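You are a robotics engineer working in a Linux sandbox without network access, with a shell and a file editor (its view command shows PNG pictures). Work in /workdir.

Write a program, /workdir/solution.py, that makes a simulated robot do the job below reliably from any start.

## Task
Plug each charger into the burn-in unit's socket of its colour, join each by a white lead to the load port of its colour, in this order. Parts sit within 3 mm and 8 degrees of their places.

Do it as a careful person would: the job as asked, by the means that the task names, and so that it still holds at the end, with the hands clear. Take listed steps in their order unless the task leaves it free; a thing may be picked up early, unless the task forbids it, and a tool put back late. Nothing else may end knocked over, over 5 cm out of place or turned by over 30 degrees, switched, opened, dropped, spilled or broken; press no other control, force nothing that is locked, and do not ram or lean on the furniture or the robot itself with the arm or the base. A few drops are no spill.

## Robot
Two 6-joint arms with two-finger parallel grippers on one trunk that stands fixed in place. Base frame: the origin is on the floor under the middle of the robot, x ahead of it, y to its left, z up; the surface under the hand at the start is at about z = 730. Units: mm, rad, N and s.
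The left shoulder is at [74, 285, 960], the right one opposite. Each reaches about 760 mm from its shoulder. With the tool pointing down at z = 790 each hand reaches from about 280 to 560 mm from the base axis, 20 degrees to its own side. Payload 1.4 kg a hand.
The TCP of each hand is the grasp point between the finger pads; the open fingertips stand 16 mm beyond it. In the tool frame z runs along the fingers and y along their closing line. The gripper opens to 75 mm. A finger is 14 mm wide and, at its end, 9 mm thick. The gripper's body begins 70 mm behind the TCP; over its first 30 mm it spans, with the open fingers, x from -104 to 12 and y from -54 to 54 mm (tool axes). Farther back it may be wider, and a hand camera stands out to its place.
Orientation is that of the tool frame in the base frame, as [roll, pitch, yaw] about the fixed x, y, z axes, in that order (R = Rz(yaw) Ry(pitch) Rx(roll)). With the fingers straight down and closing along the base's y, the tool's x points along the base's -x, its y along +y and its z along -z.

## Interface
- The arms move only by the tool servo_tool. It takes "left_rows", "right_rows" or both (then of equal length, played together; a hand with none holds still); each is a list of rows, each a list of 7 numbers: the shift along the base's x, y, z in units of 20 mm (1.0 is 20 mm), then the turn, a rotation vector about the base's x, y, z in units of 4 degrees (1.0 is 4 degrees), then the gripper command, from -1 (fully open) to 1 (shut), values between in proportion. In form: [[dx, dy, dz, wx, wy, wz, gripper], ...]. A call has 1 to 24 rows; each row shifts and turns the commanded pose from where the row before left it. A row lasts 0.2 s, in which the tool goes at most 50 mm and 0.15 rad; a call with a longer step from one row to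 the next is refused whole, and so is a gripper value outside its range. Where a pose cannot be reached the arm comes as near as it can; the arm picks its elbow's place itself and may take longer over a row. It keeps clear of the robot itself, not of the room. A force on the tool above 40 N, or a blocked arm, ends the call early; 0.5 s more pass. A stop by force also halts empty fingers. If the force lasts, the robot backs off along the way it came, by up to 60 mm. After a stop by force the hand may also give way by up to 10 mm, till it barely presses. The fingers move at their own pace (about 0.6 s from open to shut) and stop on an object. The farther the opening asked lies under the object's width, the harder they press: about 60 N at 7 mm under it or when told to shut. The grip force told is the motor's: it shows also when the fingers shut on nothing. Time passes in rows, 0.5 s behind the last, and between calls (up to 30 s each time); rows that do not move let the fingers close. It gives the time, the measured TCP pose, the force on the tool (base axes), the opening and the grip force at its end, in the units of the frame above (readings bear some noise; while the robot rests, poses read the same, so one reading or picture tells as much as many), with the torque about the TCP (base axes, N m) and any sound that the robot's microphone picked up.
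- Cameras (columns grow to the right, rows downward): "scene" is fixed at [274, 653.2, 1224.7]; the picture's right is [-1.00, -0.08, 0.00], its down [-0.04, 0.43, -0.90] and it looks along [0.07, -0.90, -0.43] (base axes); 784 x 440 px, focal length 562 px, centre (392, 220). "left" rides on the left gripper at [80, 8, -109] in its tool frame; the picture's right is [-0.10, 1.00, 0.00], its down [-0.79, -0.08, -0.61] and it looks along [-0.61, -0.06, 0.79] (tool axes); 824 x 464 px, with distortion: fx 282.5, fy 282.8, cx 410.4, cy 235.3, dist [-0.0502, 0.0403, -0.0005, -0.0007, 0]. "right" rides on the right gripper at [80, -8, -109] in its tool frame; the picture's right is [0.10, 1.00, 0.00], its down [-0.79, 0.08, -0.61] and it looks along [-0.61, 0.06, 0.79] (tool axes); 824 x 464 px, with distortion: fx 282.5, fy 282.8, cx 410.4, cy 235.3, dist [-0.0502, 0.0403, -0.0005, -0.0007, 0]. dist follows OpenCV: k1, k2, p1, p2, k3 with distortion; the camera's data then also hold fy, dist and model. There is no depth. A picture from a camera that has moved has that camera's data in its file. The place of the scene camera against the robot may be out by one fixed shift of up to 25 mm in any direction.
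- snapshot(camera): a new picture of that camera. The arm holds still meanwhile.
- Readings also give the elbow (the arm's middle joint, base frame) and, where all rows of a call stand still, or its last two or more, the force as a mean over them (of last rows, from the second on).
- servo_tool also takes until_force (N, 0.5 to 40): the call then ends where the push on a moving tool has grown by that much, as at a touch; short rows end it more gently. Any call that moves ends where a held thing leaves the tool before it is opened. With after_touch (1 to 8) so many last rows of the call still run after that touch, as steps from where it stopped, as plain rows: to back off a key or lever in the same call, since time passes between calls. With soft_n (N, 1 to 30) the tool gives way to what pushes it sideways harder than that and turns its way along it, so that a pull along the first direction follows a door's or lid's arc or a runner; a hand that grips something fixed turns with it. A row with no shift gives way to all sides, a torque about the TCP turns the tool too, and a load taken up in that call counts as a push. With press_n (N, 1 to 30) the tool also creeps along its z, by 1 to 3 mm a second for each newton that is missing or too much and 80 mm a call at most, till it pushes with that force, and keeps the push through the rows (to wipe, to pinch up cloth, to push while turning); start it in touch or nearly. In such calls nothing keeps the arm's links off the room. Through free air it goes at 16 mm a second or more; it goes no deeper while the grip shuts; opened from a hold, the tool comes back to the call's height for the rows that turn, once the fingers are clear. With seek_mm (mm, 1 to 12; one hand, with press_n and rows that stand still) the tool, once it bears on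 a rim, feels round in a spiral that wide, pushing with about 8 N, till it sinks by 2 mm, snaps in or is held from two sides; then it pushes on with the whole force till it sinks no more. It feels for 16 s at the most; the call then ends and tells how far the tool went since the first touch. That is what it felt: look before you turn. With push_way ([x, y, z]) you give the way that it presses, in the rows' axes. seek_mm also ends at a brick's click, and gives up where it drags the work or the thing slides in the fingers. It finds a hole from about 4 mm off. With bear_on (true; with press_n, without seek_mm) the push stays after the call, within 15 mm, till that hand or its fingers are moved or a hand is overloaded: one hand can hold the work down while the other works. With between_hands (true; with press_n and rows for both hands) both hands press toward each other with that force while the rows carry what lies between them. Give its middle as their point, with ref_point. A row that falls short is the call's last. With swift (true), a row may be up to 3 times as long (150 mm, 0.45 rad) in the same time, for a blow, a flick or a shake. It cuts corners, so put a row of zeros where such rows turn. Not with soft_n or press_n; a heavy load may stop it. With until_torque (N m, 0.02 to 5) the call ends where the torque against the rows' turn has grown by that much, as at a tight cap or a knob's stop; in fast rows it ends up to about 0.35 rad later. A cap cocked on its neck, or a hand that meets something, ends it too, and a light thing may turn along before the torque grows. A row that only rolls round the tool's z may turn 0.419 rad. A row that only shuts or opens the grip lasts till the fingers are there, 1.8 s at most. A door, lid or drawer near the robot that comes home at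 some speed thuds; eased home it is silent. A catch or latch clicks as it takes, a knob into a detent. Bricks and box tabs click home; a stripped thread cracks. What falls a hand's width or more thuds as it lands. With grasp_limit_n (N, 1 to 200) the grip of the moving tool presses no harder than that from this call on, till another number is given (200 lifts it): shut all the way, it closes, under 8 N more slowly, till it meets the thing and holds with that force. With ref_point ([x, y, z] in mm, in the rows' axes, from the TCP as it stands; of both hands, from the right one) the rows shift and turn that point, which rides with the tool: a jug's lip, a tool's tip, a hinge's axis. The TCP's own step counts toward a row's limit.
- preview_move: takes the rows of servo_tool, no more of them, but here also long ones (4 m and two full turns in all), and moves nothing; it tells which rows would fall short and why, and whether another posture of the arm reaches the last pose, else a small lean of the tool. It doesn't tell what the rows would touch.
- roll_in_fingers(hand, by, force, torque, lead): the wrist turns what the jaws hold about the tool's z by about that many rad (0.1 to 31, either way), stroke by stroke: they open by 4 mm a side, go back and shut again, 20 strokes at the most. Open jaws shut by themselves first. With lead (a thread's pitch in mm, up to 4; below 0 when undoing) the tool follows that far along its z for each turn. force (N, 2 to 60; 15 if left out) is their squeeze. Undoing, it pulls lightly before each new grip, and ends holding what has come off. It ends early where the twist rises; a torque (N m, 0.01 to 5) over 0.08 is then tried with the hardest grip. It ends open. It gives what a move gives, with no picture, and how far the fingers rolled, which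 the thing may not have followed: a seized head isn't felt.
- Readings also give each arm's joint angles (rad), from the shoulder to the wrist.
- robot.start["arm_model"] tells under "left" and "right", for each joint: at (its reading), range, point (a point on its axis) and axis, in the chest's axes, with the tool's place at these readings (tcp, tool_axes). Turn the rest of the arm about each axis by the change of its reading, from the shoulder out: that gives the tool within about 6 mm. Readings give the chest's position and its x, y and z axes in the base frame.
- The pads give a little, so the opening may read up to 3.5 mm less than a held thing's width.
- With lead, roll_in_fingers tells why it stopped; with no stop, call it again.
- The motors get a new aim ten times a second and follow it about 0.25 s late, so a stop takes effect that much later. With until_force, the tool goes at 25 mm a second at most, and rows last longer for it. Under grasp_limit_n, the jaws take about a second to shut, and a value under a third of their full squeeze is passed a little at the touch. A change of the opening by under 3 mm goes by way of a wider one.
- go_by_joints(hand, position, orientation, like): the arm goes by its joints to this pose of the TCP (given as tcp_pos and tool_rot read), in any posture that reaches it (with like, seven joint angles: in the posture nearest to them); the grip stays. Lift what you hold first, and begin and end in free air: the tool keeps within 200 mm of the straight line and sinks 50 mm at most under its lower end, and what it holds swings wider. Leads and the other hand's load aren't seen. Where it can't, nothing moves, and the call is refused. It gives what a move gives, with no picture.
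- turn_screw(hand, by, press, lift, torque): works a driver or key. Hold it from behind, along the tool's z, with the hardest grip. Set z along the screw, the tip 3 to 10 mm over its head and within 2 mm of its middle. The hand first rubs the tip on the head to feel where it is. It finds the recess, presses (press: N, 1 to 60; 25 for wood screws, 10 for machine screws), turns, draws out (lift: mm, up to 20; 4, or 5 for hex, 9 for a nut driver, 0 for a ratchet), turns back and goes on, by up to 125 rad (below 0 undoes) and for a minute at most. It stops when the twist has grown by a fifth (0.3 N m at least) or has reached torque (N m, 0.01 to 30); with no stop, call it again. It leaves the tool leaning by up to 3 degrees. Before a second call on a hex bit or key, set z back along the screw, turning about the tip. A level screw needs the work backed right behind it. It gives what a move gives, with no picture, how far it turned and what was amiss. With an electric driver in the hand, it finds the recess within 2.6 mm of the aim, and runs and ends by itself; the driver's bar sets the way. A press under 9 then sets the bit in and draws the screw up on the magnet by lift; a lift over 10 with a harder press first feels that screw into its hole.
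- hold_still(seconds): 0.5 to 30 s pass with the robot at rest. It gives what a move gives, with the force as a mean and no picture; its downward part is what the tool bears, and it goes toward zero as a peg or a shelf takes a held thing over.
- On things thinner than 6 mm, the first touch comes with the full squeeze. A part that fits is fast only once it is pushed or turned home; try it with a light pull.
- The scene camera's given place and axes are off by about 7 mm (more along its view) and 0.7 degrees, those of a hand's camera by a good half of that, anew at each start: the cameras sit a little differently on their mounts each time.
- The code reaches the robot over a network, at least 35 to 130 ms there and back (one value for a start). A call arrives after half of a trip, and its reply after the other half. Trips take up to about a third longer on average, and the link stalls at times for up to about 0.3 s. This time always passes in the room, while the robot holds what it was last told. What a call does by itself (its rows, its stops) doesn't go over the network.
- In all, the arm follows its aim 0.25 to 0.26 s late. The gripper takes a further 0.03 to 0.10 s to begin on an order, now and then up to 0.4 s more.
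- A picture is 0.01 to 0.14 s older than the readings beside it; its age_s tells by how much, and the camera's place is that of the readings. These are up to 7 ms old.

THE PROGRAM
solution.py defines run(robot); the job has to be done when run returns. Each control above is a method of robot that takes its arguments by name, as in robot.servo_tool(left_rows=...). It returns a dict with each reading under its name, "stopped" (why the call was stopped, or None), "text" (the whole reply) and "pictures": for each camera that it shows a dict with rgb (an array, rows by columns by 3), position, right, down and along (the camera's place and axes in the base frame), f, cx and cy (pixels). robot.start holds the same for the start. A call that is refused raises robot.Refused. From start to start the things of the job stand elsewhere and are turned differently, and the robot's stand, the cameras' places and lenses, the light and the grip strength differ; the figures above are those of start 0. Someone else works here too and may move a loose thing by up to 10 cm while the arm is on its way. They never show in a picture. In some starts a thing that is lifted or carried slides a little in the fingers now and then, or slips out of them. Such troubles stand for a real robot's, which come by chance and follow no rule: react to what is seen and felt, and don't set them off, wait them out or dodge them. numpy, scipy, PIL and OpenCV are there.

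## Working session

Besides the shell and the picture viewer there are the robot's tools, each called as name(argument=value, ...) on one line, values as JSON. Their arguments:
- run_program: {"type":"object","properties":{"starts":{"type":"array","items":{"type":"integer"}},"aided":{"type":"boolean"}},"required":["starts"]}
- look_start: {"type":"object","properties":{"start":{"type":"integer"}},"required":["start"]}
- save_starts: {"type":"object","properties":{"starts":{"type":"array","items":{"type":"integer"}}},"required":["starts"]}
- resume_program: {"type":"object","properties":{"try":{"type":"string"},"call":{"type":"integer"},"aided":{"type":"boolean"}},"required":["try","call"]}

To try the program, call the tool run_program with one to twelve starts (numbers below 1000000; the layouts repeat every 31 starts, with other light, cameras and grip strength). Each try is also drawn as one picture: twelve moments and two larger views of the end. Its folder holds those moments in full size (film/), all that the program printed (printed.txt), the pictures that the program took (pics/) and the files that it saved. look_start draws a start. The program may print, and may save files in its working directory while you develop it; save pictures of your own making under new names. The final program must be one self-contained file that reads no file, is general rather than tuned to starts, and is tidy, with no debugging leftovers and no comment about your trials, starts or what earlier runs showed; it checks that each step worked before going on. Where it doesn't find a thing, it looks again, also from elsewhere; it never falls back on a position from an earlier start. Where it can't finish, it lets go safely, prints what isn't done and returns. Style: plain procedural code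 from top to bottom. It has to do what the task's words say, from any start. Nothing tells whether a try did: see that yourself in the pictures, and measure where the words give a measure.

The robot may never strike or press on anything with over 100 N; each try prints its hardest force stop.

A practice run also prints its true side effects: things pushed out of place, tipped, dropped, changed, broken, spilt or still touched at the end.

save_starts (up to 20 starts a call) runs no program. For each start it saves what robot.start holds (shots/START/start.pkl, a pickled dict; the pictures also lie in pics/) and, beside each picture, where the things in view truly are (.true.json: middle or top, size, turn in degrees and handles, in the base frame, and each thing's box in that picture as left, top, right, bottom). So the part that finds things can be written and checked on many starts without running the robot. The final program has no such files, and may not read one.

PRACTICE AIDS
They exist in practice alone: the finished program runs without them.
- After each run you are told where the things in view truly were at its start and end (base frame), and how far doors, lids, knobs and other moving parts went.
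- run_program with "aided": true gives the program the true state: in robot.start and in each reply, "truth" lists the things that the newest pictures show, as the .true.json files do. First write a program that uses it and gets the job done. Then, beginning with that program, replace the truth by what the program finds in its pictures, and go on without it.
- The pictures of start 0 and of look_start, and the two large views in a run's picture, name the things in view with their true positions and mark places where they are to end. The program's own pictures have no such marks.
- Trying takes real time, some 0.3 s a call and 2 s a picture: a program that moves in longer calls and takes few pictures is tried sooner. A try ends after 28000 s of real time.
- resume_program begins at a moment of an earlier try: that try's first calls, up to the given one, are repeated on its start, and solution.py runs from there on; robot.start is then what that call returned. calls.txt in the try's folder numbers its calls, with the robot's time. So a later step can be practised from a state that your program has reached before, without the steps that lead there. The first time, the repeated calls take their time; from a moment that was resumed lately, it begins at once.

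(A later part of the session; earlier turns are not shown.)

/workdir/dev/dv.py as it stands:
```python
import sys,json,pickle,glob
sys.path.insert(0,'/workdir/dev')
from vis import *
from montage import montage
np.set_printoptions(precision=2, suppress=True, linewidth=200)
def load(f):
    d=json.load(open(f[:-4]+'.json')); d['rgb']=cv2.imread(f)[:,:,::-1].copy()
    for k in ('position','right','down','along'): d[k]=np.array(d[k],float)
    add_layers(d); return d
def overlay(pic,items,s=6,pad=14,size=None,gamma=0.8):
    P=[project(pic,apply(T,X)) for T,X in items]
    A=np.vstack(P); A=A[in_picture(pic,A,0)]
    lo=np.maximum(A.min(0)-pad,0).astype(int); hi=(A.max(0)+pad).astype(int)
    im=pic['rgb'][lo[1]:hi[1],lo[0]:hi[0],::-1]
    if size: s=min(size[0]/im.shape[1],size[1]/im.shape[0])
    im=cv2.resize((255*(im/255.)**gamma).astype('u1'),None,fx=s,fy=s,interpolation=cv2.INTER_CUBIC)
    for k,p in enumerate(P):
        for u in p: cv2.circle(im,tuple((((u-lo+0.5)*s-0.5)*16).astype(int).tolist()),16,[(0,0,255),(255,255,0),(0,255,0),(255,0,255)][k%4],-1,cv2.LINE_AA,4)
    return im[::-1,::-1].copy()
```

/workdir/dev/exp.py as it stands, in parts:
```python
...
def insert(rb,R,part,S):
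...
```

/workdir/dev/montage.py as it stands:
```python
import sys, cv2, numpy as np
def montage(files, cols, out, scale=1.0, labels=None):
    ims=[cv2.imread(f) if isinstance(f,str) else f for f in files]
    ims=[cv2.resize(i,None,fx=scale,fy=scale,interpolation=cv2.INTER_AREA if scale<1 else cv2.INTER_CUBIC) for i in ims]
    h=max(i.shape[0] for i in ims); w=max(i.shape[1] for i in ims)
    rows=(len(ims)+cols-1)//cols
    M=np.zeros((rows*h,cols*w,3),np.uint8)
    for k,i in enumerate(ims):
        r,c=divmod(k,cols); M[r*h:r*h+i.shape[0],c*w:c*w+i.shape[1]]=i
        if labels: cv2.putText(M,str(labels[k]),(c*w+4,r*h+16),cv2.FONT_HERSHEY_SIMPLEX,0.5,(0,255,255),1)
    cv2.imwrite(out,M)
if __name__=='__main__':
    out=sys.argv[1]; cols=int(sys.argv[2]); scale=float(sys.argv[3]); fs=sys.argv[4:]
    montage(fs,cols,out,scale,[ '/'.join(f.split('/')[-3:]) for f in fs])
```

run_program(starts=[1,6,0], aided=true)

```text
start 1: the program ran to its end; ended at 164 s after 146 calls; force stops 4, the hardest at 48 N; side effects: none; picture: runs/012_start1/film.png
truly, at the start (base frame, mm): yellow charger middle [433.0, -155.0, 740.0], turned -87.0 degrees; blue charger middle [458.0, -397.0, 740.0], turned -89.0 degrees; orange charger middle [464.0, 29.0, 740.0], turned -109.0 degrees; purple charger middle [455.0, -90.0, 740.0], turned -78.0 degrees; pink charger middle [459.0, -292.0, 740.0], turned -114.0 degrees; white lead middle [278.0, 44.0, 733.0]; wide usb plug middle [342.0, 96.0, 735.0], turned -66.0 degrees; narrow usb plug middle [358.0, 57.0, 735.0], turned -66.0 degrees; white lead middle [290.0, -66.0, 733.0]; wide usb plug middle [372.0, -74.0, 735.0], turned -111.0 degrees; narrow usb plug middle [355.0, -113.0, 735.0],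 turned -111.0 degrees; white lead middle [238.0, -194.0, 733.0]; wide usb plug middle [315.0, -165.0, 735.0], turned -85.0 degrees; narrow usb plug middle [317.0, -207.0, 735.0], turned -85.0 degrees; white lead middle [276.0, -251.0, 733.0]; wide usb plug middle [358.0, -248.0, 735.0], turned -103.0 degrees
truly, at the end (base frame, mm): yellow charger middle [506.0, -162.0, 757.0], turned -90.0 degrees; blue charger middle [458.0, -397.0, 740.0], turned -89.0 degrees; orange charger middle [464.0, 29.0, 740.0], turned -109.0 degrees; purple charger middle [455.0, -90.0, 740.0], turned -78.0 degrees; pink charger middle [459.0, -292.0, 740.0], turned -114.0 degrees; white lead middle [278.0, 44.0, 733.0]; wide usb plug middle [342.0, 96.0, 735.0], turned -66.0 degrees; narrow usb plug middle [358.0, 57.0, 735.0], turned -66.0 degrees; white lead middle [290.0, -66.0, 733.0]; wide usb plug middle [372.0, -74.0, 735.0], turned -111.0 degrees; narrow usb plug middle [355.0, -113.0, 735.0], turned -111.0 degrees; white lead middle [238.0, -194.0, 733.0]; wide usb plug middle [315.0, -165.0, 735.0], turned -85.0 degrees; narrow usb plug middle [317.0, -207.0, 735.0], turned -85.0 degrees; white lead middle [276.0, -251.0, 733.0]; wide usb plug middle [358.0, -248.0, 735.0], turned -103.0 degrees
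STATE s1 call 63
STATE s2 call 104

start 6: the program ran to its end; ended at 246 s after 162 calls; force stops 0; side effects: none; picture: runs/012_start6/film.png
truly, at the start (base frame, mm): yellow charger middle [502.0, -122.0, 740.0], turned -74.0 degrees; blue charger middle [500.0, -338.0, 740.0], turned -110.0 degrees; orange charger middle [489.0, 42.0, 740.0], turned -68.0 degrees; purple charger middle [500.0, -46.0, 740.0], turned -71.0 degrees; pink charger middle [517.0, -244.0, 740.0], turned -90.0 degrees; white lead middle [363.0, 111.0, 733.0]; wide usb plug middle [438.0, 144.0, 735.0], turned -82.0 degrees; narrow usb plug middle [443.0, 102.0, 735.0], turned -82.0 degrees; white lead middle [327.0, -19.0, 733.0]; wide usb plug middle [405.0, 8.0, 735.0], turned -86.0 degrees; narrow usb plug middle [407.0, -34.0, 735.0], turned -86.0 degrees; white lead middle [316.0, -128.0, 733.0]; wide usb plug middle [398.0, -123.0, 735.0], turned -102.0 degrees; narrow usb plug middle [388.0, -164.0, 735.0], turned -102.0 degrees; white lead middle [338.0, -255.0, 733.0]; wide usb plug middle [416.0, -229.0, 735.0], turned -87.0 degrees
truly, at the end (base frame, mm): yellow charger middle [544.0, -112.0, 749.0], turned -90.0 degrees; blue charger middle [500.0, -338.0, 740.0], turned -110.0 degrees; orange charger middle [489.0, 42.0, 740.0], turned -68.0 degrees; purple charger middle [500.0, -46.0, 740.0], turned -71.0 degrees; pink charger middle [517.0, -244.0, 740.0], turned -90.0 degrees; white lead middle [363.0, 111.0, 733.0]; wide usb plug middle [438.0, 144.0, 735.0], turned -82.0 degrees; narrow usb plug middle [443.0, 102.0, 735.0], turned -82.0 degrees; white lead middle [327.0, -19.0, 733.0]; wide usb plug middle [405.0, 8.0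, 735.0], turned -86.0 degrees; narrow usb plug middle [407.0, -34.0, 735.0], turned -86.0 degrees; white lead middle [452.0, -167.0, 734.0]; wide usb plug middle [494.0, -125.0, 735.0], turned -90.0 degrees; narrow usb plug middle [550.0, -164.0, 752.0], turned -79.0 degrees; white lead middle [338.0, -255.0, 733.0]; wide usb plug middle [416.0, -229.0, 735.0], turned -87.0 degrees
STATE s1 call 55
STATE s2 call 108

start 0: the program ran to its end; ended at 219 s after 177 calls; force stops 0; side effects: none; picture: runs/012_start0/film.png
truly, at the start (base frame, mm): yellow charger middle [513.0, -128.0, 740.0], turned -67.0 degrees; blue charger middle [503.0, -332.0, 740.0], turned -87.0 degrees; orange charger middle [493.0, 44.0, 740.0], turned -122.0 degrees; purple charger middle [507.0, -26.0, 740.0], turned -87.0 degrees; pink charger middle [516.0, -240.0, 740.0], turned -94.0 degrees; white lead middle [381.0, 133.0, 733.0]; wide usb plug middle [463.0, 146.0, 735.0], turned -96.0 degrees; narrow usb plug middle [457.0, 104.0, 735.0], turned -96.0 degrees; white lead middle [312.0, -32.0, 733.0]; wide usb plug middle [379.0, 16.0, 735.0], turned -69.0 degrees; narrow usb plug middle [393.0, -24.0, 735.0], turned -69.0 degrees; white lead middle [319.0, -143.0, 733.0]; wide usb plug middle [401.0, -134.0, 735.0], turned -99.0 degrees; narrow usb plug middle [393.0, -175.0, 735.0], turned -99.0 degrees; white lead middle [317.0, -255.0, 733.0]; wide usb plug middle [393.0, -220.0, 735.0], turned -81.0 degrees
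truly, at the end (base frame, mm): yellow charger middle [556.0, -112.0, 756.0], turned -90.0 degrees; blue charger middle [503.0, -332.0, 740.0], turned -87.0 degrees; orange charger middle [493.0, 44.0, 740.0], turned -122.0 degrees; purple charger middle [507.0, -26.0, 740.0], turned -87.0 degrees; pink charger middle [516.0, -240.0, 740.0], turned -94.0 degrees; white lead middle [381.0, 133.0, 733.0]; wide usb plug middle [463.0, 146.0, 735.0], turned -96.0 degrees; narrow usb plug middle [457.0, 104.0, 735.0], turned -96.0 degrees; white lead middle [312.0, -32.0, 733.0]; wide usb plug middle [379.0, 16.0, 735.0], turned -69.0 degrees; narrow usb plug middle [393.0, -24.0, 735.0], turned -69.0 degrees; white lead middle [457.0, -156.0, 735.0]; wide usb plug middle [506.0, -114.0, 751.0], turned -85.0 degrees; narrow usb plug middle [552.0, -160.0, 750.0], turned -89.0 degrees; white lead middle [317.0, -255.0, 733.0]; wide usb plug middle [393.0, -220.0, 735.0], turned -81.0 degrees
STATE s1 call 56
STATE s2 call 111
```

```bash
cd /workdir; for s in 0; do echo == $s; cat runs/012_start$s/out.txt | sed 's/array//g; s/  */ /g; s/\[ /[/g' | cut -c1-260; done
```

```text
== 0
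340 750 40 every row is in reach
300 750 40 right hand would fall short: row 1 (row 1: the arm would meet the robot's body; short by 44.0 mm and 0.035 rad; no clear posture reaches the last pose from here; it does with the tool turned by [0.14, -0.192, 0.122] rad about the base axes)
300 750 20 right hand would fall short: row 1 (row 1: the arm would meet the robot's body; short by 10.0 mm and 0.035 rad; no clear posture reaches the last pose from here; it does with the tool turned by [-0.175, 0.192, -0.07] rad about the base axes)
300 810 20 every row is in reach
300 810 0 every row is in reach
270 750 0 every row is in reach
270 810 0 every row is in reach
340 810 40 every row is in reach
370 810 40 every row is in reach
300 850 0 every row is in reach
340 850 20 every row is in reach
16 part 0.96 0.93 [-45.13 -11.39 10.17 0.02 -0.22 23.25] tool off [2.28 -2.24 57.58 0.37 -1.4 -0.8 ] [-2.3 -0.4 1. ] (([-58.3, -16.2, 10. ]), 23.0, 90)
18 part 0.86 0.79 [-45.61 -11.56 10.06 -0.07 -0.26 23.24] tool off [-0.18 -2.14 25.51 0.26 0.12 -0.42] [-0.3 -0.9 0.8] (([-58.3, -16.2, 10. ]), 23.0, 90)
20 part 0.71 0.66 [-45.9 -11.74 9.75 -0.11 -0.81 23.28] tool off [-1.05 -2.12 7.71 0.1 -0.13 -0.4 ] [-0.6 -0.2 2.2] (([-58.3, -16.2, 10. ]), 23.0, 90)
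22 part 0.65 0.61 [-46.37 -12.06 9.71 -0.05 -0.92 23.15] tool off [-2.38 -1.6 -1.56 0.09 0.3 -0.34] [-1. -0.3 1.2] (([-58.3, -16.2, 10. ]), 23.0, 90)
24 part 0.60 0.61 [-47.99 -12.53 9.66 0.01 -0.95 24.12] tool off [-1.81 -1.15 -1.77 -0.1 -0.19 -0.24] [-2.3 -0.7 0.4] (([-58.3, -16.2, 10. ]), 23.0, 90)
36.9 
27 q 0.78 0.72 held [1.27 -0.07 0.3 -0.6 -0.18 0.11] TIP [-31.28 -3.77 35.51 -0.61 0.19 23.33] F [0.2 -0.1 -1.3] -0.06 (([-58.3, -15.2, 36. ]), 23.0, 90) 
29 q 0.67 0.83 held [1.33 -0. 0.58 -0.26 -0.87 0.26] TIP [-23.22 0.63 11.21 0.08 -0.39 1.12] F [-0.9 -1.7 1.5] 0.01 (([-52.3, -0.2, 38. ]), 1.0, 90) 
31 q 0.86 0.81 held [1.18 -0.2 0.36 -0.18 -0.6 0.03] TIP [-5.57 3.15 1.24 0.43 0.02 -0.31] F [-2.8 -0.1 0.1] -0.01 (([-34.3, 3.8, 28. ]), 0.0, 90) 
33 peck q 0.90 0.81 held [1.23 -0.17 0.32 -0.22 -0.56 0.05] TIP [1.72 -0.23 0.44 0.29 -0.12 -0.37] F [-3.8 -0.6 -0.1] 0.07 (([-27.3, -0.2, 27. ]), 0.0, 90) 
35 push 7 q 0.89 0.82 held [1.12 -0.24 0.32 -0.33 -0.51 -0.05] TIP [5.16 -0.32 0.47 0.06 -0.33 -0.58] F [-6.7 -1.6 -1.1] 0.16 (([-24.3, -0.2, 27. ]), 0.0, 90) 
37 push 7 q 0.90 0.82 held [1.26 -0.19 0.32 -0.32 -0.55 -0. ] TIP [7.71 -0.25 0.49 0.02 -0.11 -0.34] F [-10. -2.3 0. ] 0.09 (([-21.3, -0.2, 27. ]), 0.0, 90) 
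39 push 7 q 0.88 0.82 held [1.21 -0.24 0.29 -0.42 -0.52 -0.1 ] TIP [8.27 -0.34 0.32 -0.24 0.06 -0.39] F [-11.6 -1.5 2.5] -0.02 (([-21.3, -0.2, 27. ]), 0.0, 90) 
41 push 10 q 0.88 0.82 held [1.24 -0.17 0.29 -0.42 -0.53 -0.02] TIP [8.83 -0.25 0.21 -0.13 -0.05 -0.29] F [-12.7 -2.2 2.6] 0.04 (([-20.3, -0.2, 27. ]), 0.0, 90) 
43 push 13 q 0.88 0.82 held [1.21 -0.22 0.31 -0.43 -0.55 -0.08] TIP [9.57 -0.36 0.17 -0.12 0.07 -0.37] F [-17.6 -1. 0.1] 0.05 (([-19.3, -0.2, 27. ]), 0.0, 90) 
45 push 16 q 0.90 0.81 held [1.23 -0.2 0.31 -0.51 -0.58 -0.02] TIP [12.9 -0.29 0.59 0.02 -0.48 -0.47] F [-16.6 -1.7 -2.6] 0.32 (([-16.3, -0.2, 27. ]), 0.0, 90) heard: snap
47 push 16 q 0.91 0.82 held [1.38 -0.13 0.26 -0.57 -0.54 0.05] TIP [14. -0.16 0.41 -0.25 0.35 -0.13] F [-21.5 -1.6 3.1] -0.22 (([-15.3, -0.2, 27. ]), 0.0, 90) 
49 push 19 q 0.88 0.81 held [1.35 -0.11 0.34 -0.62 -0.66 0.07] TIP [13.99 -0.12 0.47 -0.3 0.31 -0.09] F [-27.7 -2.9 3.1] -0.11 (([-15.3, -0.2, 27. ]), 0.0, 90) 
51 relax q 0.91 0.80 held [1.31 -0.15 0.35 -0.66 -0.66 0.06] TIP [13.97 -0.19 0.41 -0.19 0.1 -0.07] F [-1.1 1.2 3.3] -0.11 (([-15.3, -0.2, 27. ]), 0.0, 90) 
53 relax q 0.90 0.81 held [1.23 -0.16 0.32 -0.54 -0.61 0.01] TIP [13.84 -0.24 0.41 -0.05 -0.13 -0.13] F [-3. -1.1 3.9] -0.13 (([-15.3, -0.2, 27. ]), 0.0, 90) 

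56 (([-15.3, -0.2, 27. ]), 0.0, 90)
charger 0.8915265882337415 [-0.95 -0.04 0.16 -0.28 -0.23 0.09]
59 part 0.90 0.84 [-158.53 -23.84 5.38 -0.06 -0.06 -9.46] tool off [-2.15 1.44 53.41 -0.69 0.12 0.94] [1.3 1.3 -0.9] (([-170.3, -22.2, 5. ]), -9.0, 90)
61 part 0.55 0.74 [-162.25 -23.78 5.37 -0.04 -0.07 -9.31] tool off [2.73 2.19 25.21 -0.44 -0.41 0.59] [-0.6 0.1 1.4] (([-170.3, -22.2, 5. ]), -9.0, 90)
63 part 0.41 0.70 [-167.12 -21.81 5.34 0.01 -0.08 -4.06] tool off [0.19 -1.92 8. -0.47 -0.2 0.24] [0.1 1.1 0.2] (([-170.3, -22.2, 5. ]), -9.0, 90)
65 part 0.42 0.66 [-175.23 -23.21 5.33 0. -0.06 -7.97] tool off [0.89 -1.55 -1.03 -0.39 -0.59 0.23] [-0.3 0.7 1.2] (([-170.3, -22.2, 5. ]), -9.0, 90)
67 part 0.30 0.67 [-173.98 -24.54 5.35 -0.01 -0.08 -11.8 ] tool off [1.89 -0.1 -1.48 -0.2 -0.94 0.29] [-1.1 -1.2 0. ] (([-170.3, -22.2, 5. ]), -9.0, 90)
15.5 
70 q 0.22 0.79 held [-2.03 0.01 0.84 -0. 0.87 -0. ] TIP [-155.63 -24.96 32.01 -0.15 0.57 -8.88] F [0.4 0.4 -1.4] -0.02 (([-172.3, -22.2, 33. ]), -8.0, 89) 
72 q 0.29 0.86 held [-2.08 -0.06 -0.92 -0.01 0.88 -0. ] TIP [-23.89 2.63 12.14 0.71 0.51 -0.2 ] F [-0.2 0.1 0.2] -0.03 (([-86.3, 2.8, 37. ]), 0.0, 91) 
74 q 0.38 0.84 held [-2.12 -0.06 -2.35 -0.01 1.32 -0. ] TIP [-6.24 -0.6 -1.87 0.24 0.56 -0.6 ] F [-1.7 -1. 0.6] 0.01 (([-68.3, -0.2, 24. ]), 0.0, 91) 
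76 peck q 0.45 0.84 held [-2.11 -0.05 -2.42 -0.01 1.69 -0. ] TIP [-3.36 0.31 -1.02 0.06 1.51 -0.01] F [-7.6 -0.4 3.8] 0.02 (([-65.3, -0.2, 25. ]), 0.0, 91) 
78 peck q 0.43 0.85 held [-2.09 -0.07 -2.46 -0.01 2.06 -0. ] TIP [-3.61 0.36 -0.91 0.16 2.19 0.09] F [-4. 0.9 1.7] 0.11 (([-65.3, -0.2, 25. ]), 1.0, 90) 
80 peck q 0.46 0.85 held [-2.1 -0.06 -2.48 -0.01 1.94 -0. ] TIP [-3.73 -0.3 -0.61 0.26 2.17 0.03] F [-3.9 -1. -1. ] 0.1 (([-66.3, -0.2, 26. ]), 0.0, 90) 
82 peck q 0.43 0.85 held [-2.1 -0.06 -2.47 -0.01 2.02 -0. ] TIP [-3.68 -0.39 -0.09 0.16 1.85 -0.01] F [-5.2 1.6 0.3] 0.12 (([-66.3, -0.2, 26. ]), 0.0, 91) 
84 peck q 0.47 0.85 held [-2.1 -0.04 -2.49 -0.01 1.86 -0. ] TIP [-3.57 -0.3 0.94 -0.07 2.13 -0.01] F [-4.6 0.9 1.6] 0.06 (([-65.3, -0.2, 27. ]), 0.0, 90) 
86 peck q 0.43 0.85 held [-2.1 -0.03 -2.47 -0.02 1.97 0. ] TIP [-3.63 -0.19 -0.5 -0.03 2.26 -0.03] F [-5.1 -0.3 0.9] 0.11 (([-66.3, -0.2, 26. ]), 0.0, 90) 
88 peck q 0.44 0.85 held [-2.09 -0.04 -2.48 -0.02 2.08 0. ] TIP [-3.55 -0.12 0.36 0.05 2.16 0.03] F [-5.2 1.1 1.1] 0.09 (([-65.3, -0.2, 27. ]), 0.0, 90) 
90 peck q 0.43 0.84 held [-2.09 -0.06 -2.49 -0.02 2.12 0. ] TIP [-3.69 -0.04 -0.52 0.04 2.23 0.17] F [-3.9 0. 0.8] 0.11 (([-66.3, -0.2, 26. ]), 1.0, 90) 
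92 peck q 0.45 0.84 held [-2.09 -0.05 -2.55 -0.02 2.34 0. ] TIP [-5.7 -1.73 -1.65 -0.38 2.68 -0.11] F [-4.5 1.1 0.6] 0.12 (([-68.3, -2.2, 25. ]), 0.0, 90) 
94 peck q 0.45 0.85 held [-2.1 -0.03 -2.52 -0.03 1.98 0. ] TIP [-4.11 0.03 1.24 -0.06 2.07 -0.07] F [-5.3 -2.1 0. ] 0.14 (([-66.3, -0.2, 28. ]), 0.0, 90) 
96 peck q 0.43 0.85 held [-2.09 -0.06 -2.49 -0.03 2.04 0. ] TIP [-3.54 -0.26 0.38 -0.05 1.99 -0.01] F [-6.2 -1.4 1. ] 0.08 (([-65.3, -0.2, 27. ]), 0.0, 90) 
98 peck q 0.42 0.86 held [-2.09 -0.04 -2.51 -0.03 2.01 0. ] TIP [-3.6 -0.25 0.05 -0.08 1.99 -0.09] F [-4.2 -0.1 0.8] 0.12 (([-65.3, -0.2, 26. ]), 0.0, 90) 
100 peck q 0.43 0.86 held [-2.09 -0.02 -2.5 -0.03 2. 0. ] TIP [-3.73 -0.16 0.39 -0.18 2.1 -0.05] F [-4.1 0.1 -0.1] 0.07 (([-66.3, -0.2, 27. ]), 0.0, 90) 
102 peck q 0.44 0.85 held [-2.09 -0.02 -2.5 -0.03 2.02 0.01] TIP [-3.4 -0.17 0.02 0.02 2.2 0.04] F [-8.4 -0.8 0.4] 0.04 (([-65.3, -0.2, 26. ]), 0.0, 90) 
104 peck q 0.44 0.85 held [-2.1 -0.04 -2.5 -0.04 1.96 0.01] TIP [-3.55 -0.03 -0.35 0.08 2.08 0.03] F [-6.9 -1.7 0.2] 0.07 (([-65.3, -0.2, 26. ]), 0.0, 90) 
106 peck q 0.42 0.85 held [-2.09 -0.03 -2.51 -0.04 2.09 0.01] TIP [-3.68 0.15 -0.87 0.13 2.35 0.1 ] F [-5. -0.9 -0.3] 0.08 (([-66.3, -0.2, 25. ]), 0.0, 90) 

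109 (([-65.3, 3.8, 25. ]), -9.0, 92)
[('narrow usb plug', [457.0, 104.0, 735.0], -96.0, 90), ('narrow usb plug', [393.0, -24.0, 735.0], -69.0, 90), ('narrow usb plug', [407.0, -178.0, 735.0], -157.0, 90)]
113 part 0.49 0.81 [-160.18 -72.17 4.96 0.03 -0.02 -64.49] tool off [10.1 -5.8 53. -0.52 0.99 -3.29] [-1.6 -1.5 0.6] (([-164.3, -66.2, 5. ]), -67.0, 90)
115 part 0.40 0.62 [-162.67 -66.17 4.95 0.05 -0.06 -63.19] tool off [9.31 0.02 23.46 0.39 0.61 -1.76] [0. -0.4 1. ] (([-164.3, -66.2, 5. ]), -67.0, 90)
117 part 0.33 0.57 [-167.72 -57.09 4.91 0.07 -0.07 -59.68] tool off [3.3 -1.03 6.43 0.38 0.22 -0.31] [-0.3 -0.5 1.4] (([-164.3, -66.2, 5. ]), -67.0, 90)
119 part 0.16 0.56 [-169.18 -55.76 4.89 0.09 -0.03 -62.09] tool off [2.7 -0.18 -1.96 0.71 0.02 -0.39] [0.1 -0.3 1.3] (([-164.3, -66.2, 5. ]), -67.0, 90)
121 part 0.20 0.55 [-170.15 -58.61 4.92 0.04 -0.06 -64.5 ] tool off [1.68 0.12 -2.36 0.67 0.03 -0.34] [-0.7 -0.4 0.6] (([-164.3, -66.2, 5. ]), -67.0, 90)
3.8 
124 q 0.24 0.77 held [-2.87 -0.56 1. -0. -0.44 0. ] TIP [-162.83 -72.52 28.49 0.27 -0.74 -63.04] F [1.8 0.8 -1.7] -0.03 (([-166.3, -67.2, 31. ]), -64.0, 92) 
126 q 0.26 0.82 held [-2.88 -0.89 0.57 -0. -0.6 0. ] TIP [-28.67 -4.38 6.31 -0.42 0.69 -0.06] F [-1.3 -1.4 0.9] 0.04 (([-36.3, -52.2, 29. ]), -2.0, 91) 
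128 q 0.26 0.79 held [-2.87 -0.79 0.44 0. -0.56 -0. ] TIP [-14.74 -0.98 -7.56 0.46 1.83 0.38] F [-6.1 -0.2 2.8] -0.03 (([-22.3, -49.2, 16. ]), -1.0, 90) 
130 peck q 0.22 0.80 held [-2.87 -0.43 1.23 0.01 -0.27 -0.01] TIP [-14.49 -1.54 -8.91 -0.49 5.76 0.72] F [-10.4 -0.3 2. ] 0.15 (([-22.3, -50.2, 16. ]), 1.0, 91) 
132 peck q 0.28 0.81 held [-2.88 -0.42 0.43 0.01 -0.65 -0.01] TIP [-14.71 -0.11 -2.55 -0.43 5.51 0.88] F [-12.2 0.1 1.4] 0.14 (([-22.3, -48.2, 21. ]), 0.0, 88) 
134 peck q 0.34 0.82 held [-2.89 -0.38 0.17 0.01 -0.88 -0.01] TIP [-14.56 -0.13 -0.85 -0.32 5.32 0.84] F [-10.6 0.1 0.9] 0.16 (([-22.3, -48.2, 23. ]), 0.0, 88) 
136 peck q 0.32 0.82 held [-2.9 -0.36 0.31 0.01 -1.12 -0.02] TIP [-14.62 -0.47 0.76 -0.36 5.11 0.71] F [-11.5 -0.6 0.4] 0.18 (([-22.3, -49.2, 25. ]), 0.0, 88) 
138 peck q 0.27 0.82 held [-2.9 -0.34 0.68 0.02 -1.17 -0.02] TIP [-14.57 0.26 0.54 -0.38 4.98 0.8 ] F [-11.3 -0.4 2.8] 0.14 (([-22.3, -48.2, 25. ]), 0.0, 89) 
140 peck q 0.29 0.83 held [-2.9 -0.35 1.22 0.02 -0.86 -0.02] TIP [-14.58 -0.03 0.52 -0.43 5.31 0.77] F [-11.4 -0.7 1.3] 0.17 (([-22.3, -48.2, 24. ]), 1.0, 90) 
142 peck q 0.28 0.82 held [-2.89 -0.34 1.34 0.02 -0.81 -0.02] TIP [-14.56 -0.36 0.61 -0.42 5.54 0.74] F [-12.7 -1.9 0.5] 0.13 (([-22.3, -48.2, 24. ]), 1.0, 91) 
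144 peck q 0.30 0.82 held [-2.9 -0.38 1.83 0.02 -0.89 -0.02] TIP [-14.57 -0.1 0.52 -0.27 5.42 0.86] F [-8.8 -0.8 0.6] 0.18 (([-22.3, -48.2, 24. ]), 1.0, 93) 
146 peck q 0.22 0.82 held [-2.9 -0.28 1.52 0.02 -1.01 -0.03] TIP [-12.76 -0.44 0.98 -0.29 4.77 0.68] F [-11. -1.1 -0.2] 0.17 (([-20.3, -48.2, 25. ]), 2.0, 95) 
148 peck q 0.25 0.81 held [-2.91 -0.17 0.9 0.02 -1.24 -0.03] TIP [-12.67 -0.44 -0.15 -0.44 4.53 0.67] F [-9.2 0.4 1.6] 0.13 (([-20.3, -48.2, 25. ]), 2.0, 96) 
150 peck q 0.27 0.83 held [-2.9 -0.21 1.21 0.02 -1.11 -0.03] TIP [-12.52 -0.33 -0.49 -0.45 4.72 0.75] F [-10.3 0.1 1.9] 0.13 (([-20.3, -48.2, 25. ]), 2.0, 97) 
152 peck q 0.23 0.83 held [-2.9 -0.3 1.5 0.02 -0.99 -0.04] TIP [-12.5 -0.33 1.07 -0.67 4.87 0.7 ] F [-10.5 -0.8 1. ] 0.1 (([-19.3, -48.2, 25. ]), 2.0, 95) 
154 peck q 0.00 0.81 held [-2.9 -0.29 1.5 0.02 -0.99 -0.04] TIP [-3.44 4.02 8.77 -0.18 1.29 0.49] F [-0.3 -0.1 -0.9] -0.06 (([-19.3, -47.2, 23. ]), -1.0, 100) stopped in row 5 (right hand): the held thing left the tool; the commanded pose is now the measured o
156 peck q 0.27 0.80 held [-2.94 0.53 1.24 0.02 -1.06 -0.05] TIP [4.08 0.29 7.54 -0.21 1.18 -0.26] F [-10.9 -1.6 2.7] -0.27 (([-19.3, -47.2, 23. ]), -1.0, 100) 
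158 push 7 q 0.21 0.79 held [-2.95 0.59 0.69 0.02 -1.23 -0.05] TIP [4.47 0.57 5.25 -0.17 -0.09 -0.29] F [-17.8 0.1 11.7] -0.51 (([-19.3, -48.2, 22. ]), -1.0, 104) 
160 push 10 q 0.24 0.80 held [-2.96 0.64 0.38 0.02 -1.28 -0.05] TIP [4.23 0.54 4.85 -0.34 0.41 -0.29] F [-26.6 -1.6 13. ] -0.74 (([-19.3, -48.2, 22. ]), -1.0, 103) 
162 push 13 q 0.24 0.81 held [-2.96 0.62 0.26 0.02 -1.32 -0.05] TIP [4.25 0.51 4.74 -0.32 0.29 -0.26] F [-28.7 0.1 11.8] -0.78 (([-19.3, -48.2, 22. ]), -1.0, 103) 
164 push 16 q 0.23 0.79 held [-2.97 0.62 0.27 0.02 -1.32 -0.05] TIP [4.23 0.51 4.74 -0.33 0.27 -0.28] F [-32.1 -0.5 10.3] -0.77 (([-19.3, -48.2, 22. ]), -1.0, 103) 
166 push 19 q 0.24 0.80 held [-2.98 0.62 0.29 0.02 -1.32 -0.06] TIP [4.21 0.53 4.76 -0.33 0.31 -0.28] F [-32.4 1.2 8. ] -0.79 (([-19.3, -48.2, 22. ]), -1.0, 103) 
168 push 22 q 0.24 0.80 held [-2.98 0.6 0.25 0.02 -1.33 -0.06] TIP [4.2 0.52 4.72 -0.28 0.11 -0.24] F [-35.5 1.6 7.3] -0.81 (([-19.3, -48.2, 22. ]), -1.0, 103) 
170 relax q 0.20 0.78 held [-2.98 0.46 0.3 0.01 -1.34 -0.06] TIP [3.87 0.42 3.24 0.4 0.87 0.13] F [-8.4 0.7 5.4] -0.25 (([-19.3, -48.2, 21. ]), 0.0, 106) 
172 relax q 0.12 0.78 held [-2.99 0.79 0.19 0.01 -1.4 -0.06] TIP [3.78 -0.64 1.07 0.19 0.53 -0.1 ] F [-0.5 0.6 2.3] 0.06 (([-19.3, -48.2, 19. ]), 2.0, 111) 

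175 (([-19.3, -48.2, 20. ]), 1.0, 110)
```

```bash
cd /workdir; f(){ sed 's/array//g; s/  */ /g; s/\[ /[/g; s/held \[[^]]*\] //' ; }; cat runs/012_start6/out.txt | f | sed -n '7,26p' | cut -c1-170; echo; cat runs/012_start1/out.txt | f | sed -n '7,200p' | cut -c1-250 | awk 'NR<=52'
```

```text
16 q 0.78 0.75 TIP [-38.19 -0.54 35.83 0.2 0.2 16.35] F [-0.5 0.2 -1.5] -0.05 (([-65.6, -9.6, 36. ]), 16.0, 90) 
18 q 0.79 0.82 TIP [-24.16 2.27 10.18 -0.09 0.57 0.77] F [-2.1 -1.5 0.9] -0.02 (([-52.6, 1.4, 37. ]), 1.0, 90) 
20 q 0.80 0.81 TIP [-8.2 0.21 0.9 0.27 -0.53 -0.23] F [-1.8 0.2 -0.2] 0.01 (([-35.6, -0.6, 27. ]), 0.0, 91) 
22 peck q 0.86 0.81 TIP [-1.92 1.6 -0.8 0.3 -0.3 0.09] F [-8.4 -3.1 1.8] -0.05 (([-29.6, 1.4, 26. ]), 0.0, 90) 
24 peck q 0.83 0.82 TIP [0.16 0.11 0.5 0.51 -0.59 0.06] F [-4.7 -1. -2.9] 0.21 (([-27.6, -0.6, 27. ]), 0.0, 91) 
26 peck q 0.81 0.82 TIP [-0.59 -0.03 0.51 0.36 -0.33 -0.08] F [-4. -0.1 -1.9] 0.19 (([-27.6, -0.6, 27. ]), 0.0, 91) 
28 peck q 0.81 0.83 TIP [0.8 -0.07 0.48 0.29 -0.59 -0.08] F [-1.6 -0.3 -1.9] 0.23 (([-26.6, -0.6, 27. ]), 0.0, 91) 
30 peck q 0.81 0.82 TIP [0.84 -0.03 0.49 0.3 -0.73 -0.17] F [-3.4 0. -2.1] 0.19 (([-26.6, -0.6, 27. ]), 0.0, 91) 
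32 peck q 0.81 0.82 TIP [0.78 -0.08 0.52 0.31 -0.86 -0.24] F [-2.3 -0.3 -1.8] 0.19 (([-26.6, -0.6, 27. ]), 0.0, 91) 
34 peck q 0.82 0.82 TIP [1.3 -0.12 0.54 0.31 -0.61 -0.26] F [-5.7 -2.6 -2. ] 0.11 (([-26.6, -0.6, 27. ]), 0.0, 91) 
36 peck q 0.84 0.82 TIP [-2.02 2.14 -0.45 0.68 -0.29 0.26] F [-6.2 0.5 1.2] -0.03 (([-29.6, 1.4, 26. ]), 0.0, 91) 
38 peck q 0.84 0.83 TIP [1.15 -0.12 0.43 0.7 -0.78 -0.03] F [-4. -0.7 -2.7] 0.18 (([-26.6, -0.6, 27. ]), 0.0, 91) 
40 peck q 0.82 0.83 TIP [1.04 -0.11 0.44 0.65 -0.66 -0.04] F [-2.2 0.7 -1.6] 0.14 (([-26.6, -0.6, 27. ]), 0.0, 91) 
42 peck q 0.85 0.81 TIP [-1.66 -1.78 -1.56 0.42 -0.36 -0.06] F [-5. -1. 2.8] 0.0 (([-29.6, -2.6, 25. ]), 0.0, 90) 
44 peck q 0.82 0.82 TIP [-0.03 0.09 0.44 0.5 -0.57 -0.07] F [-3.1 -0.3 -2.2] 0.22 (([-27.6, -0.6, 27. ]), 0.0, 91) 
46 peck q 0.85 0.82 TIP [-0.87 0.25 0.81 0.48 -0.14 -0.16] F [-3.8 0. -0.9] 0.19 (([-28.6, 0.4, 27. ]), 0.0, 91) 
48 peck q 0.84 0.82 TIP [1.23 -0.1 0.5 0.8 -0.84 -0.25] F [-5.6 -1.6 -2.7] 0.14 (([-25.6, -0.6, 27. ]), 0.0, 91) 
50 peck q 0.85 0.80 TIP [-1.73 -0.72 -2.84 0.3 -0.37 -0.22] F [-6.4 0. 1.1] 0.02 (([-29.6, -0.6, 24. ]), 0.0, 90) 
52 peck q 0.83 0.82 TIP [1.4 -0.13 0.49 0.4 -0.53 -0.44] F [-4. -1.2 -3.7] 0.22 (([-26.6, -0.6, 27. ]), -1.0, 91) 


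16 q 0.69 0.79 TIP [-57.02 10. 35.8 0.26 -0.41 3.69] F [-1. 0.7 -1.8] -0.03 (([-84.2, 8. , 36. ]), 3.0, 90) 
18 q 0.64 0.84 TIP [-24.33 5.33 11.66 -0.29 0.54 1.08] F [-2.1 -0.4 1. ] 0.0 (([-51.2, 5. , 39. ]), 1.0, 90) 
20 q 0.85 0.83 TIP [-5.82 -1.04 0.14 0.18 0.2 -0.73] F [-1.7 -0.3 1.1] 0.03 (([-33.2, -1. , 27. ]), -1.0, 90) 
22 peck q 0.86 0.83 TIP [-0.87 -0.04 0.47 0.42 -0.19 -0.64] F [-2.8 0.5 -3.5] 0.22 (([-28.2, 0. , 27. ]), -1.0, 90) 
24 peck q 0.85 0.83 TIP [0.4 -0.01 0.52 0.37 0.09 -0.71] F [-3.6 -1.7 -2.5] 0.18 (([-27.2, 1. , 27. ]), -1.0, 90) 
26 peck q 0.87 0.83 TIP [-0. 0.04 0.46 0.44 -0.04 -0.71] F [-2.6 0.6 -4. ] 0.36 (([-27.2, 1. , 27. ]), -1.0, 90) 
28 peck q 0.86 0.84 TIP [-2.42 1.84 -0.88 0.64 0.48 -0.46] F [-4.3 0.4 0.5] 0.08 (([-30.2, 2. , 26. ]), -1.0, 89) 
30 peck q 0.88 0.82 TIP [-0.77 -0.26 0.51 0.73 0.24 -0.58] F [-2.5 1.8 -2.2] 0.16 (([-29.2, 0. , 27. ]), -1.0, 90) 
32 peck q 0.88 0.83 TIP [-0.13 0.07 0.4 0.67 0.18 -0.72] F [-2.2 -1.5 -2.7] 0.2 (([-28.2, 1. , 27. ]), -1.0, 90) 
34 peck q 0.86 0.85 TIP [1.21 -0.12 0.4 0.66 0.35 -0.79] F [-2.5 -0.9 -2. ] 0.19 (([-27.2, 1. , 27. ]), -1.0, 90) 
36 peck q 0.87 0.82 TIP [-2.08 -1.34 -1.8 0.21 0.84 -0.65] F [-6.2 0.1 -0.6] 0.06 (([-30.2, -1. , 25. ]), -1.0, 89) 
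38 peck q 0.88 0.83 TIP [-1.2 0.25 0.67 0.64 0.57 -0.63] F [-3.5 -0.6 -0.9] 0.2 (([-29.2, 1. , 28. ]), -1.0, 89) 
40 peck q 0.88 0.84 TIP [1.75 -0.09 0.39 0.54 0.1 -0.95] F [-4. -0.7 0.3] 0.11 (([-26.2, 1. , 27. ]), -1.0, 90) 
42 push 7 q 0.87 0.83 TIP [3.69 -0.09 0.45 0.03 0.11 -0.52] F [-5.8 -0.1 -1.8] 0.23 (([-24.2, 0. , 27. ]), -1.0, 90) 
44 push 10 q 0.89 0.83 TIP [6.77 -0.13 0.48 0.24 -0.15 -0.68] F [-7.9 -1.4 -3.1] 0.37 (([-21.2, 0. , 27. ]), -1.0, 90) 
46 push 10 q 0.90 0.83 TIP [7.86 -0.11 0.46 0.11 0.23 -0.36] F [-11.1 -1.9 -0.9] 0.19 (([-20.2, 0. , 27. ]), -1.0, 90) 
48 push 13 q 0.87 0.84 TIP [9.07 -0.11 0.42 0.07 0.18 -0.42] F [-16.4 -0.6 -1.9] 0.25 (([-19.2, 0. , 27. ]), -1.0, 90) 
50 push 16 q 0.92 0.83 TIP [11.39 -0.19 0.53 -0.05 0.06 -0.54] F [-16. -1.4 -6. ] 0.39 (([-16.2, 0. , 27. ]), -1.0, 90) 
52 push 16 q 0.90 0.82 TIP [12.73 -0.14 0.46 0.04 0.3 -0.56] F [-15.5 -2. -4.6] 0.42 (([-15.2, 0. , 27. ]), -1.0, 90) heard: snap
54 push 19 q 0.89 0.82 TIP [13.88 -0.12 0.49 -0.36 0.27 -0.24] F [-23.5 -2. -4. ] 0.3 (([-14.2, 0. , 27. ]), 0.0, 90) 
56 push 22 q 0.91 0.83 TIP [13.74 -0.19 0.39 -0.29 0.64 -0.11] F [-2.9 0.2 1.2] -0.17 (([-14.2, 0. , 27. ]), 0.0, 90) stops so far: 1| stopped in row 4 (right hand): the arm was blocked; the commanded pose is now the measured one
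58 relax q 0.89 0.83 TIP [13.32 -0.19 0.4 0.21 0.16 0.04] F [-2.3 2. 1.7] -0.03 (([-14.2, 0. , 27. ]), 0.0, 90) stops so far: 1
60 relax q 0.91 0.82 TIP [13.47 -0.18 0.41 0.25 -0.2 0.03] F [1.3 2. 0.4] 0.08 (([-14.2, 0. , 27. ]), 0.0, 91) stops so far: 1
stops so far: 1
63 (([-14.2, 0. , 27. ]), 0.0, 91)
charger 0.8622333466694617 [-0.84 -0. 0.16 0.19 -0.28 0.09]
66 part 0.88 0.84 [-193.06 -2.15 5.45 0.12 -0.1 5.31] tool off [14.77 -0.13 55.84 0.03 -0.67 -0.5 ] [1.5 0.5 -1.2] (([-205.2, -3. , 5. ]), 5.0, 90)
68 part 0.62 0.80 [-195.38 -2.14 5.33 0.14 -0.15 6.45] tool off [16.93 -2.24 40.71 0.07 -1.52 -2.08] [-0.1 0.2 1.4] (([-205.2, -3. , 5. ]), 5.0, 90)
70 part 0.67 0.80 [-195.1 -2.19 5.18 0.12 -0.22 6.05] tool off [16.97 -2.37 40.63 0.07 -1.54 -2.09] [-1.1 0. 1.6] (([-205.2, -3. , 5. ]), 5.0, 90)
72 part 0.67 0.80 [-195.24 -2.3 5.18 0.12 -0.21 6.02] tool off [16.97 -2.49 40.58 0.07 -1.54 -2.08] [-1.4 -0.6 1.6] (([-205.2, -3. , 5. ]), 5.0, 90)
74 part 0.63 0.79 [-195.32 -2.12 5.22 0.15 -0.22 6.41] tool off [16.96 -2.43 40.41 0.07 -1.59 -2.12] [-1.2 0.1 2.1] (([-205.2, -3. , 5. ]), 5.0, 90)
0.0 stops so far: 1
77 q 0.02 0.89 TIP [-182.42 -0.59 34.33 0.65 -0.25 4.41] F [0.9 -0.3 -1.9] -0.01 (([-205.2, -3. , 5. ]), 5.0, 90) stops so far: 1
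79 q 0.18 0.92 TIP [-4.31 4.31 52.83 0.59 -2.18 -2.3 ] F [-1. 0. -0.5] -0.06 (([-148.2, 88. , 5. ]), -21.0, 90) stops so far: 1
81 q 0.04 0.92 TIP [11.84 0.13 41.05 0.21 -1.32 -2.44] F [-1.9 -0.9 -0.1] 0.03 (([-148.2, 88. , 5. ]), -21.0, 90) stops so far: 1
83 peck q 0.10 0.92 TIP [21.69 7.58 13.32 2.45 -6.15 -2.56] F [1.4 0. -0.1] 0.02 (([-148.2, 88. , 5. ]), -21.0, 90) stops so far: 1
85 push 7 q 0.04 0.90 TIP [64.38 8.24 60.54 2.92 -9.37 -3.5 ] F [-0.6 -0.3 -1.4] 0.07 (([-148.2, 88. , 5. ]), -21.0, 90) stops so far: 1
87 push 7 q 0.05 0.92 TIP [63.58 8.72 59.75 2.52 -8.17 -2.53] F [-0.1 -0.2 -1.3] 0.03 (([-148.2, 88. , 5. ]), -21.0, 90) stops so far: 1
89 push 10 q 0.09 1.00 TIP [81.97 12.11 72.74 3.17 -12.58 -3.35] F [2.8 0.4 -0.6] 0.07 (([-148.2, 88. , 5. ]), -21.0, 90) stops so far: 1
91 push 10 q 0.21 0.99 TIP [76.76 11.32 70.42 3.3 -12.61 -3.09] F [2. 0.2 -1. ] 0.02 (([-148.2, 88. , 5. ]), -21.0, 90) stops so far: 1
93 push 13 q 0.01 0.97 TIP [93.81 14.08 82.14 4.29 -15.22 -3.71] F [1.9 1.3 -1.5] 0.05 (([-148.2, 88. , 5. ]), -21.0, 90) stops so far: 1
95 push 13 q 0.02 0.95 TIP [89.18 14.83 81.27 4.62 -14.53 -3.77] F [2.5 0.5 -0.4] 0.05 (([-148.2, 88. , 5. ]), -21.0, 90) stops so far: 1
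97 relax q 0.14 0.78 TIP [113.27 -11.11 42.94 1.13 -2.55 -1.84] F [1.7 0.4 -1.5] -0.03 (([-148.2, 88. , 5. ]), -21.0, 90) stops so far: 1
99 relax q 0.00 1.00 TIP [134.46 1.67 44.63 0.93 -2.57 -1.44] F [-3.4 -1.3 -0.1] 0.0 (([-148.2, 88. , 5. ]), -21.0, 90) stops so far: 1
stops so far: 1
102 (([-148.2, 88. , 5. ]), -21.0, 90)
[('narrow usb plug', [358.0, 57.0, 735.0], -66.0, 90), ('narrow usb plug', [355.0, -113.0, 735.0], -111.0, 90), ('narrow usb plug', [317.0, -207.0, 735.0], -85.0, 90)]
106 part 1.00 0.94 [-189.34 -43.85 4.94 0.02 -0.04 5.59] tool off [17.99 -1.51 97.13 0.96 -0.21 -3.88] [2.3 0.7 0.2] (([-203.2, -45. , 5. ]), 5.0, 90)
108 part 0.85 0.91 [-188.8 -43.8 4.92 0.01 -0.08 5.49] tool off [16.4 -1.33 75.9 0.71 -1.01 -3.14] [0.1 1.2 0.9] (([-203.2, -45. , 5. ]), 5.0, 90)
110 part 0.82 0.89 [-188.81 -43.85 4.92 0.02 -0.11 5.34] tool off [16.18 -1.49 75.62 0.69 -0.99 -3.1 ] [-0.4 -0.9 1.4] (([-203.2, -45. , 5. ]), 5.0, 90)
112 part 0.88 0.89 [-188.61 -43.84 4.9 0.01 -0.09 5.43] tool off [16.97 -1.31 69.14 0.6 -1.08 -2.99] [-0.1 0.7 1.7] (([-203.2, -45. , 5. ]), 5.0, 90)
114 part 0.87 0.89 [-189.2 -44.01 4.89 0.01 -0.14 5.44] tool off [18.09 -1.85 68.33 0.68 -1.63 -3.05] [-1.4 -0.1 1.4] (([-203.2, -45. , 5. ]), 5.0, 90)
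```

```bash
cd /workdir; python3 - <<'E'
import pickle
st,log=pickle.load(open('runs/012_start1/log.pkl','rb'))
for i in (54,64,66,68,70):
    n,k,r=log[i]; print(i+1,n,r['stopped'],'|'.join(l for l in r['text'].split('\n') if not l.startswith(('left','chest','right_j','right_e','right_g','right_ft'))))
print(log[50][2].keys()); print({k:v for k,v in log[50][2].items() if 'hear' in k or 'sound' in k})
E
cat > dev/t5.py <<'E'
import sys; sys.path.insert(0,'dev')
from dv import *
R=pickle.load(open('runs/012_start0/rec.pkl','rb'))+pickle.load(open('runs/012_start6/rec.pkl','rb'))
R=[r for r in R if r['kind']!='charger']
sel=[R[i] for i in (0,1,2,5,19,20,21,24)]+[r for r in R[44:] if r['tag']==''][:6]+[R[-8],R[-3]]
ims=[]
for r in sel:
    im=r['pic']['rgb'][::-1,::-1,::-1]
    c=cv2.resize(im[205:285,368:468],None,fx=4,fy=4,interpolation=cv2.INTER_CUBIC)
    c=(255*(c/255.)**0.7).astype('u1')
    cv2.putText(c,'%d %s'%(r['n'],r['kind']),(4,14),0,0.5,(0,255,255),1); ims.append(c)
montage(ims,4,'dev/m.png')
E
python3 dev/t5.py
```

```text
55 servo_tool stopped in row 4 (right hand): the arm was blocked; the commanded pose is now the measured one time_s: 71.1|right_tcp_pos: [483.7, -164.0, 763.6]|right_tool_rot: [3.107, 0.648, 3.1]|right_contact_force: [-2.9, 0.2, 1.2]|right joints allow a turn about the tool's z of: [1.745, -2.443]|stops so far: 1|stopped in row 4 (right hand): the arm was blocked; the commanded pose is now the measured one
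65 servo_tool None time_s: 81.5|right_tcp_pos: [318.7, -164.6, 799.2]|right_tool_rot: [3.093, 0.667, -3.103]|right_contact_force: [1.5, 0.5, -1.2]|right hand out of reach, approached as far as the arm can: row 4 (row 4: the arm would meet the robot's body; short by 7.0 mm and 0.0 rad)|right joints allow a turn about the tool's z of: [1.571, -2.618]|stops so far: 1
67 servo_tool None time_s: 83.0|right_tcp_pos: [319.0, -167.3, 784.4]|right_tool_rot: [3.091, 0.674, -3.116]|right_contact_force: [-0.1, 0.2, 1.4]|right hand out of reach, approached as far as the arm can: row 3 (row 3: the arm would meet the robot's body; short by 10.0 mm and 0.0 rad)|right joints allow a turn about the tool's z of: [1.571, -2.618]|stops so far: 1
69 servo_tool None time_s: 84.0|right_tcp_pos: [319.2, -167.3, 784.5]|right_tool_rot: [3.089, 0.674, -3.117]|right_contact_force: [-1.1, 0.0, 1.6]|right hand out of reach, approached as far as the arm can: row 1 (row 1: the arm would meet the robot's body; short by 8.0 mm and 0.017 rad)|right joints allow a turn about the tool's z of: [1.571, -2.618]|stops so far: 1
71 servo_tool None time_s: 85.1|right_tcp_pos: [319.2, -167.3, 784.5]|right_tool_rot: [3.089, 0.674, -3.117]|right_contact_force: [-1.4, -0.6, 1.6]|right hand out of reach, approached as far as the arm can: row 1 (row 1: the arm would meet the robot's body; short by 8.0 mm and 0.0 rad)|right joints allow a turn about the tool's z of: [1.571, -2.618]|stops so far: 1
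dict_keys(['stopped', 'text', 'time_s', 'left_tcp_pos', 'left_tool_rot', 'left_contact_force', 'left_ft_torque', 'left_grip_width', 'left_grip_force', 'left_joint angles', 'left_elbow', 'right_tcp_pos', 'right_tool_rot', 'right_contact_force', 'right_ft_torque', 'right_grip_width', 'right_grip_force', 'right_joint angles', 'right_elbow', "right joints allow a turn about the tool's z of", 'chest position', 'chest axes', 'heard', 'truth', 'pictures'])
{'heard': 'snap'}
```

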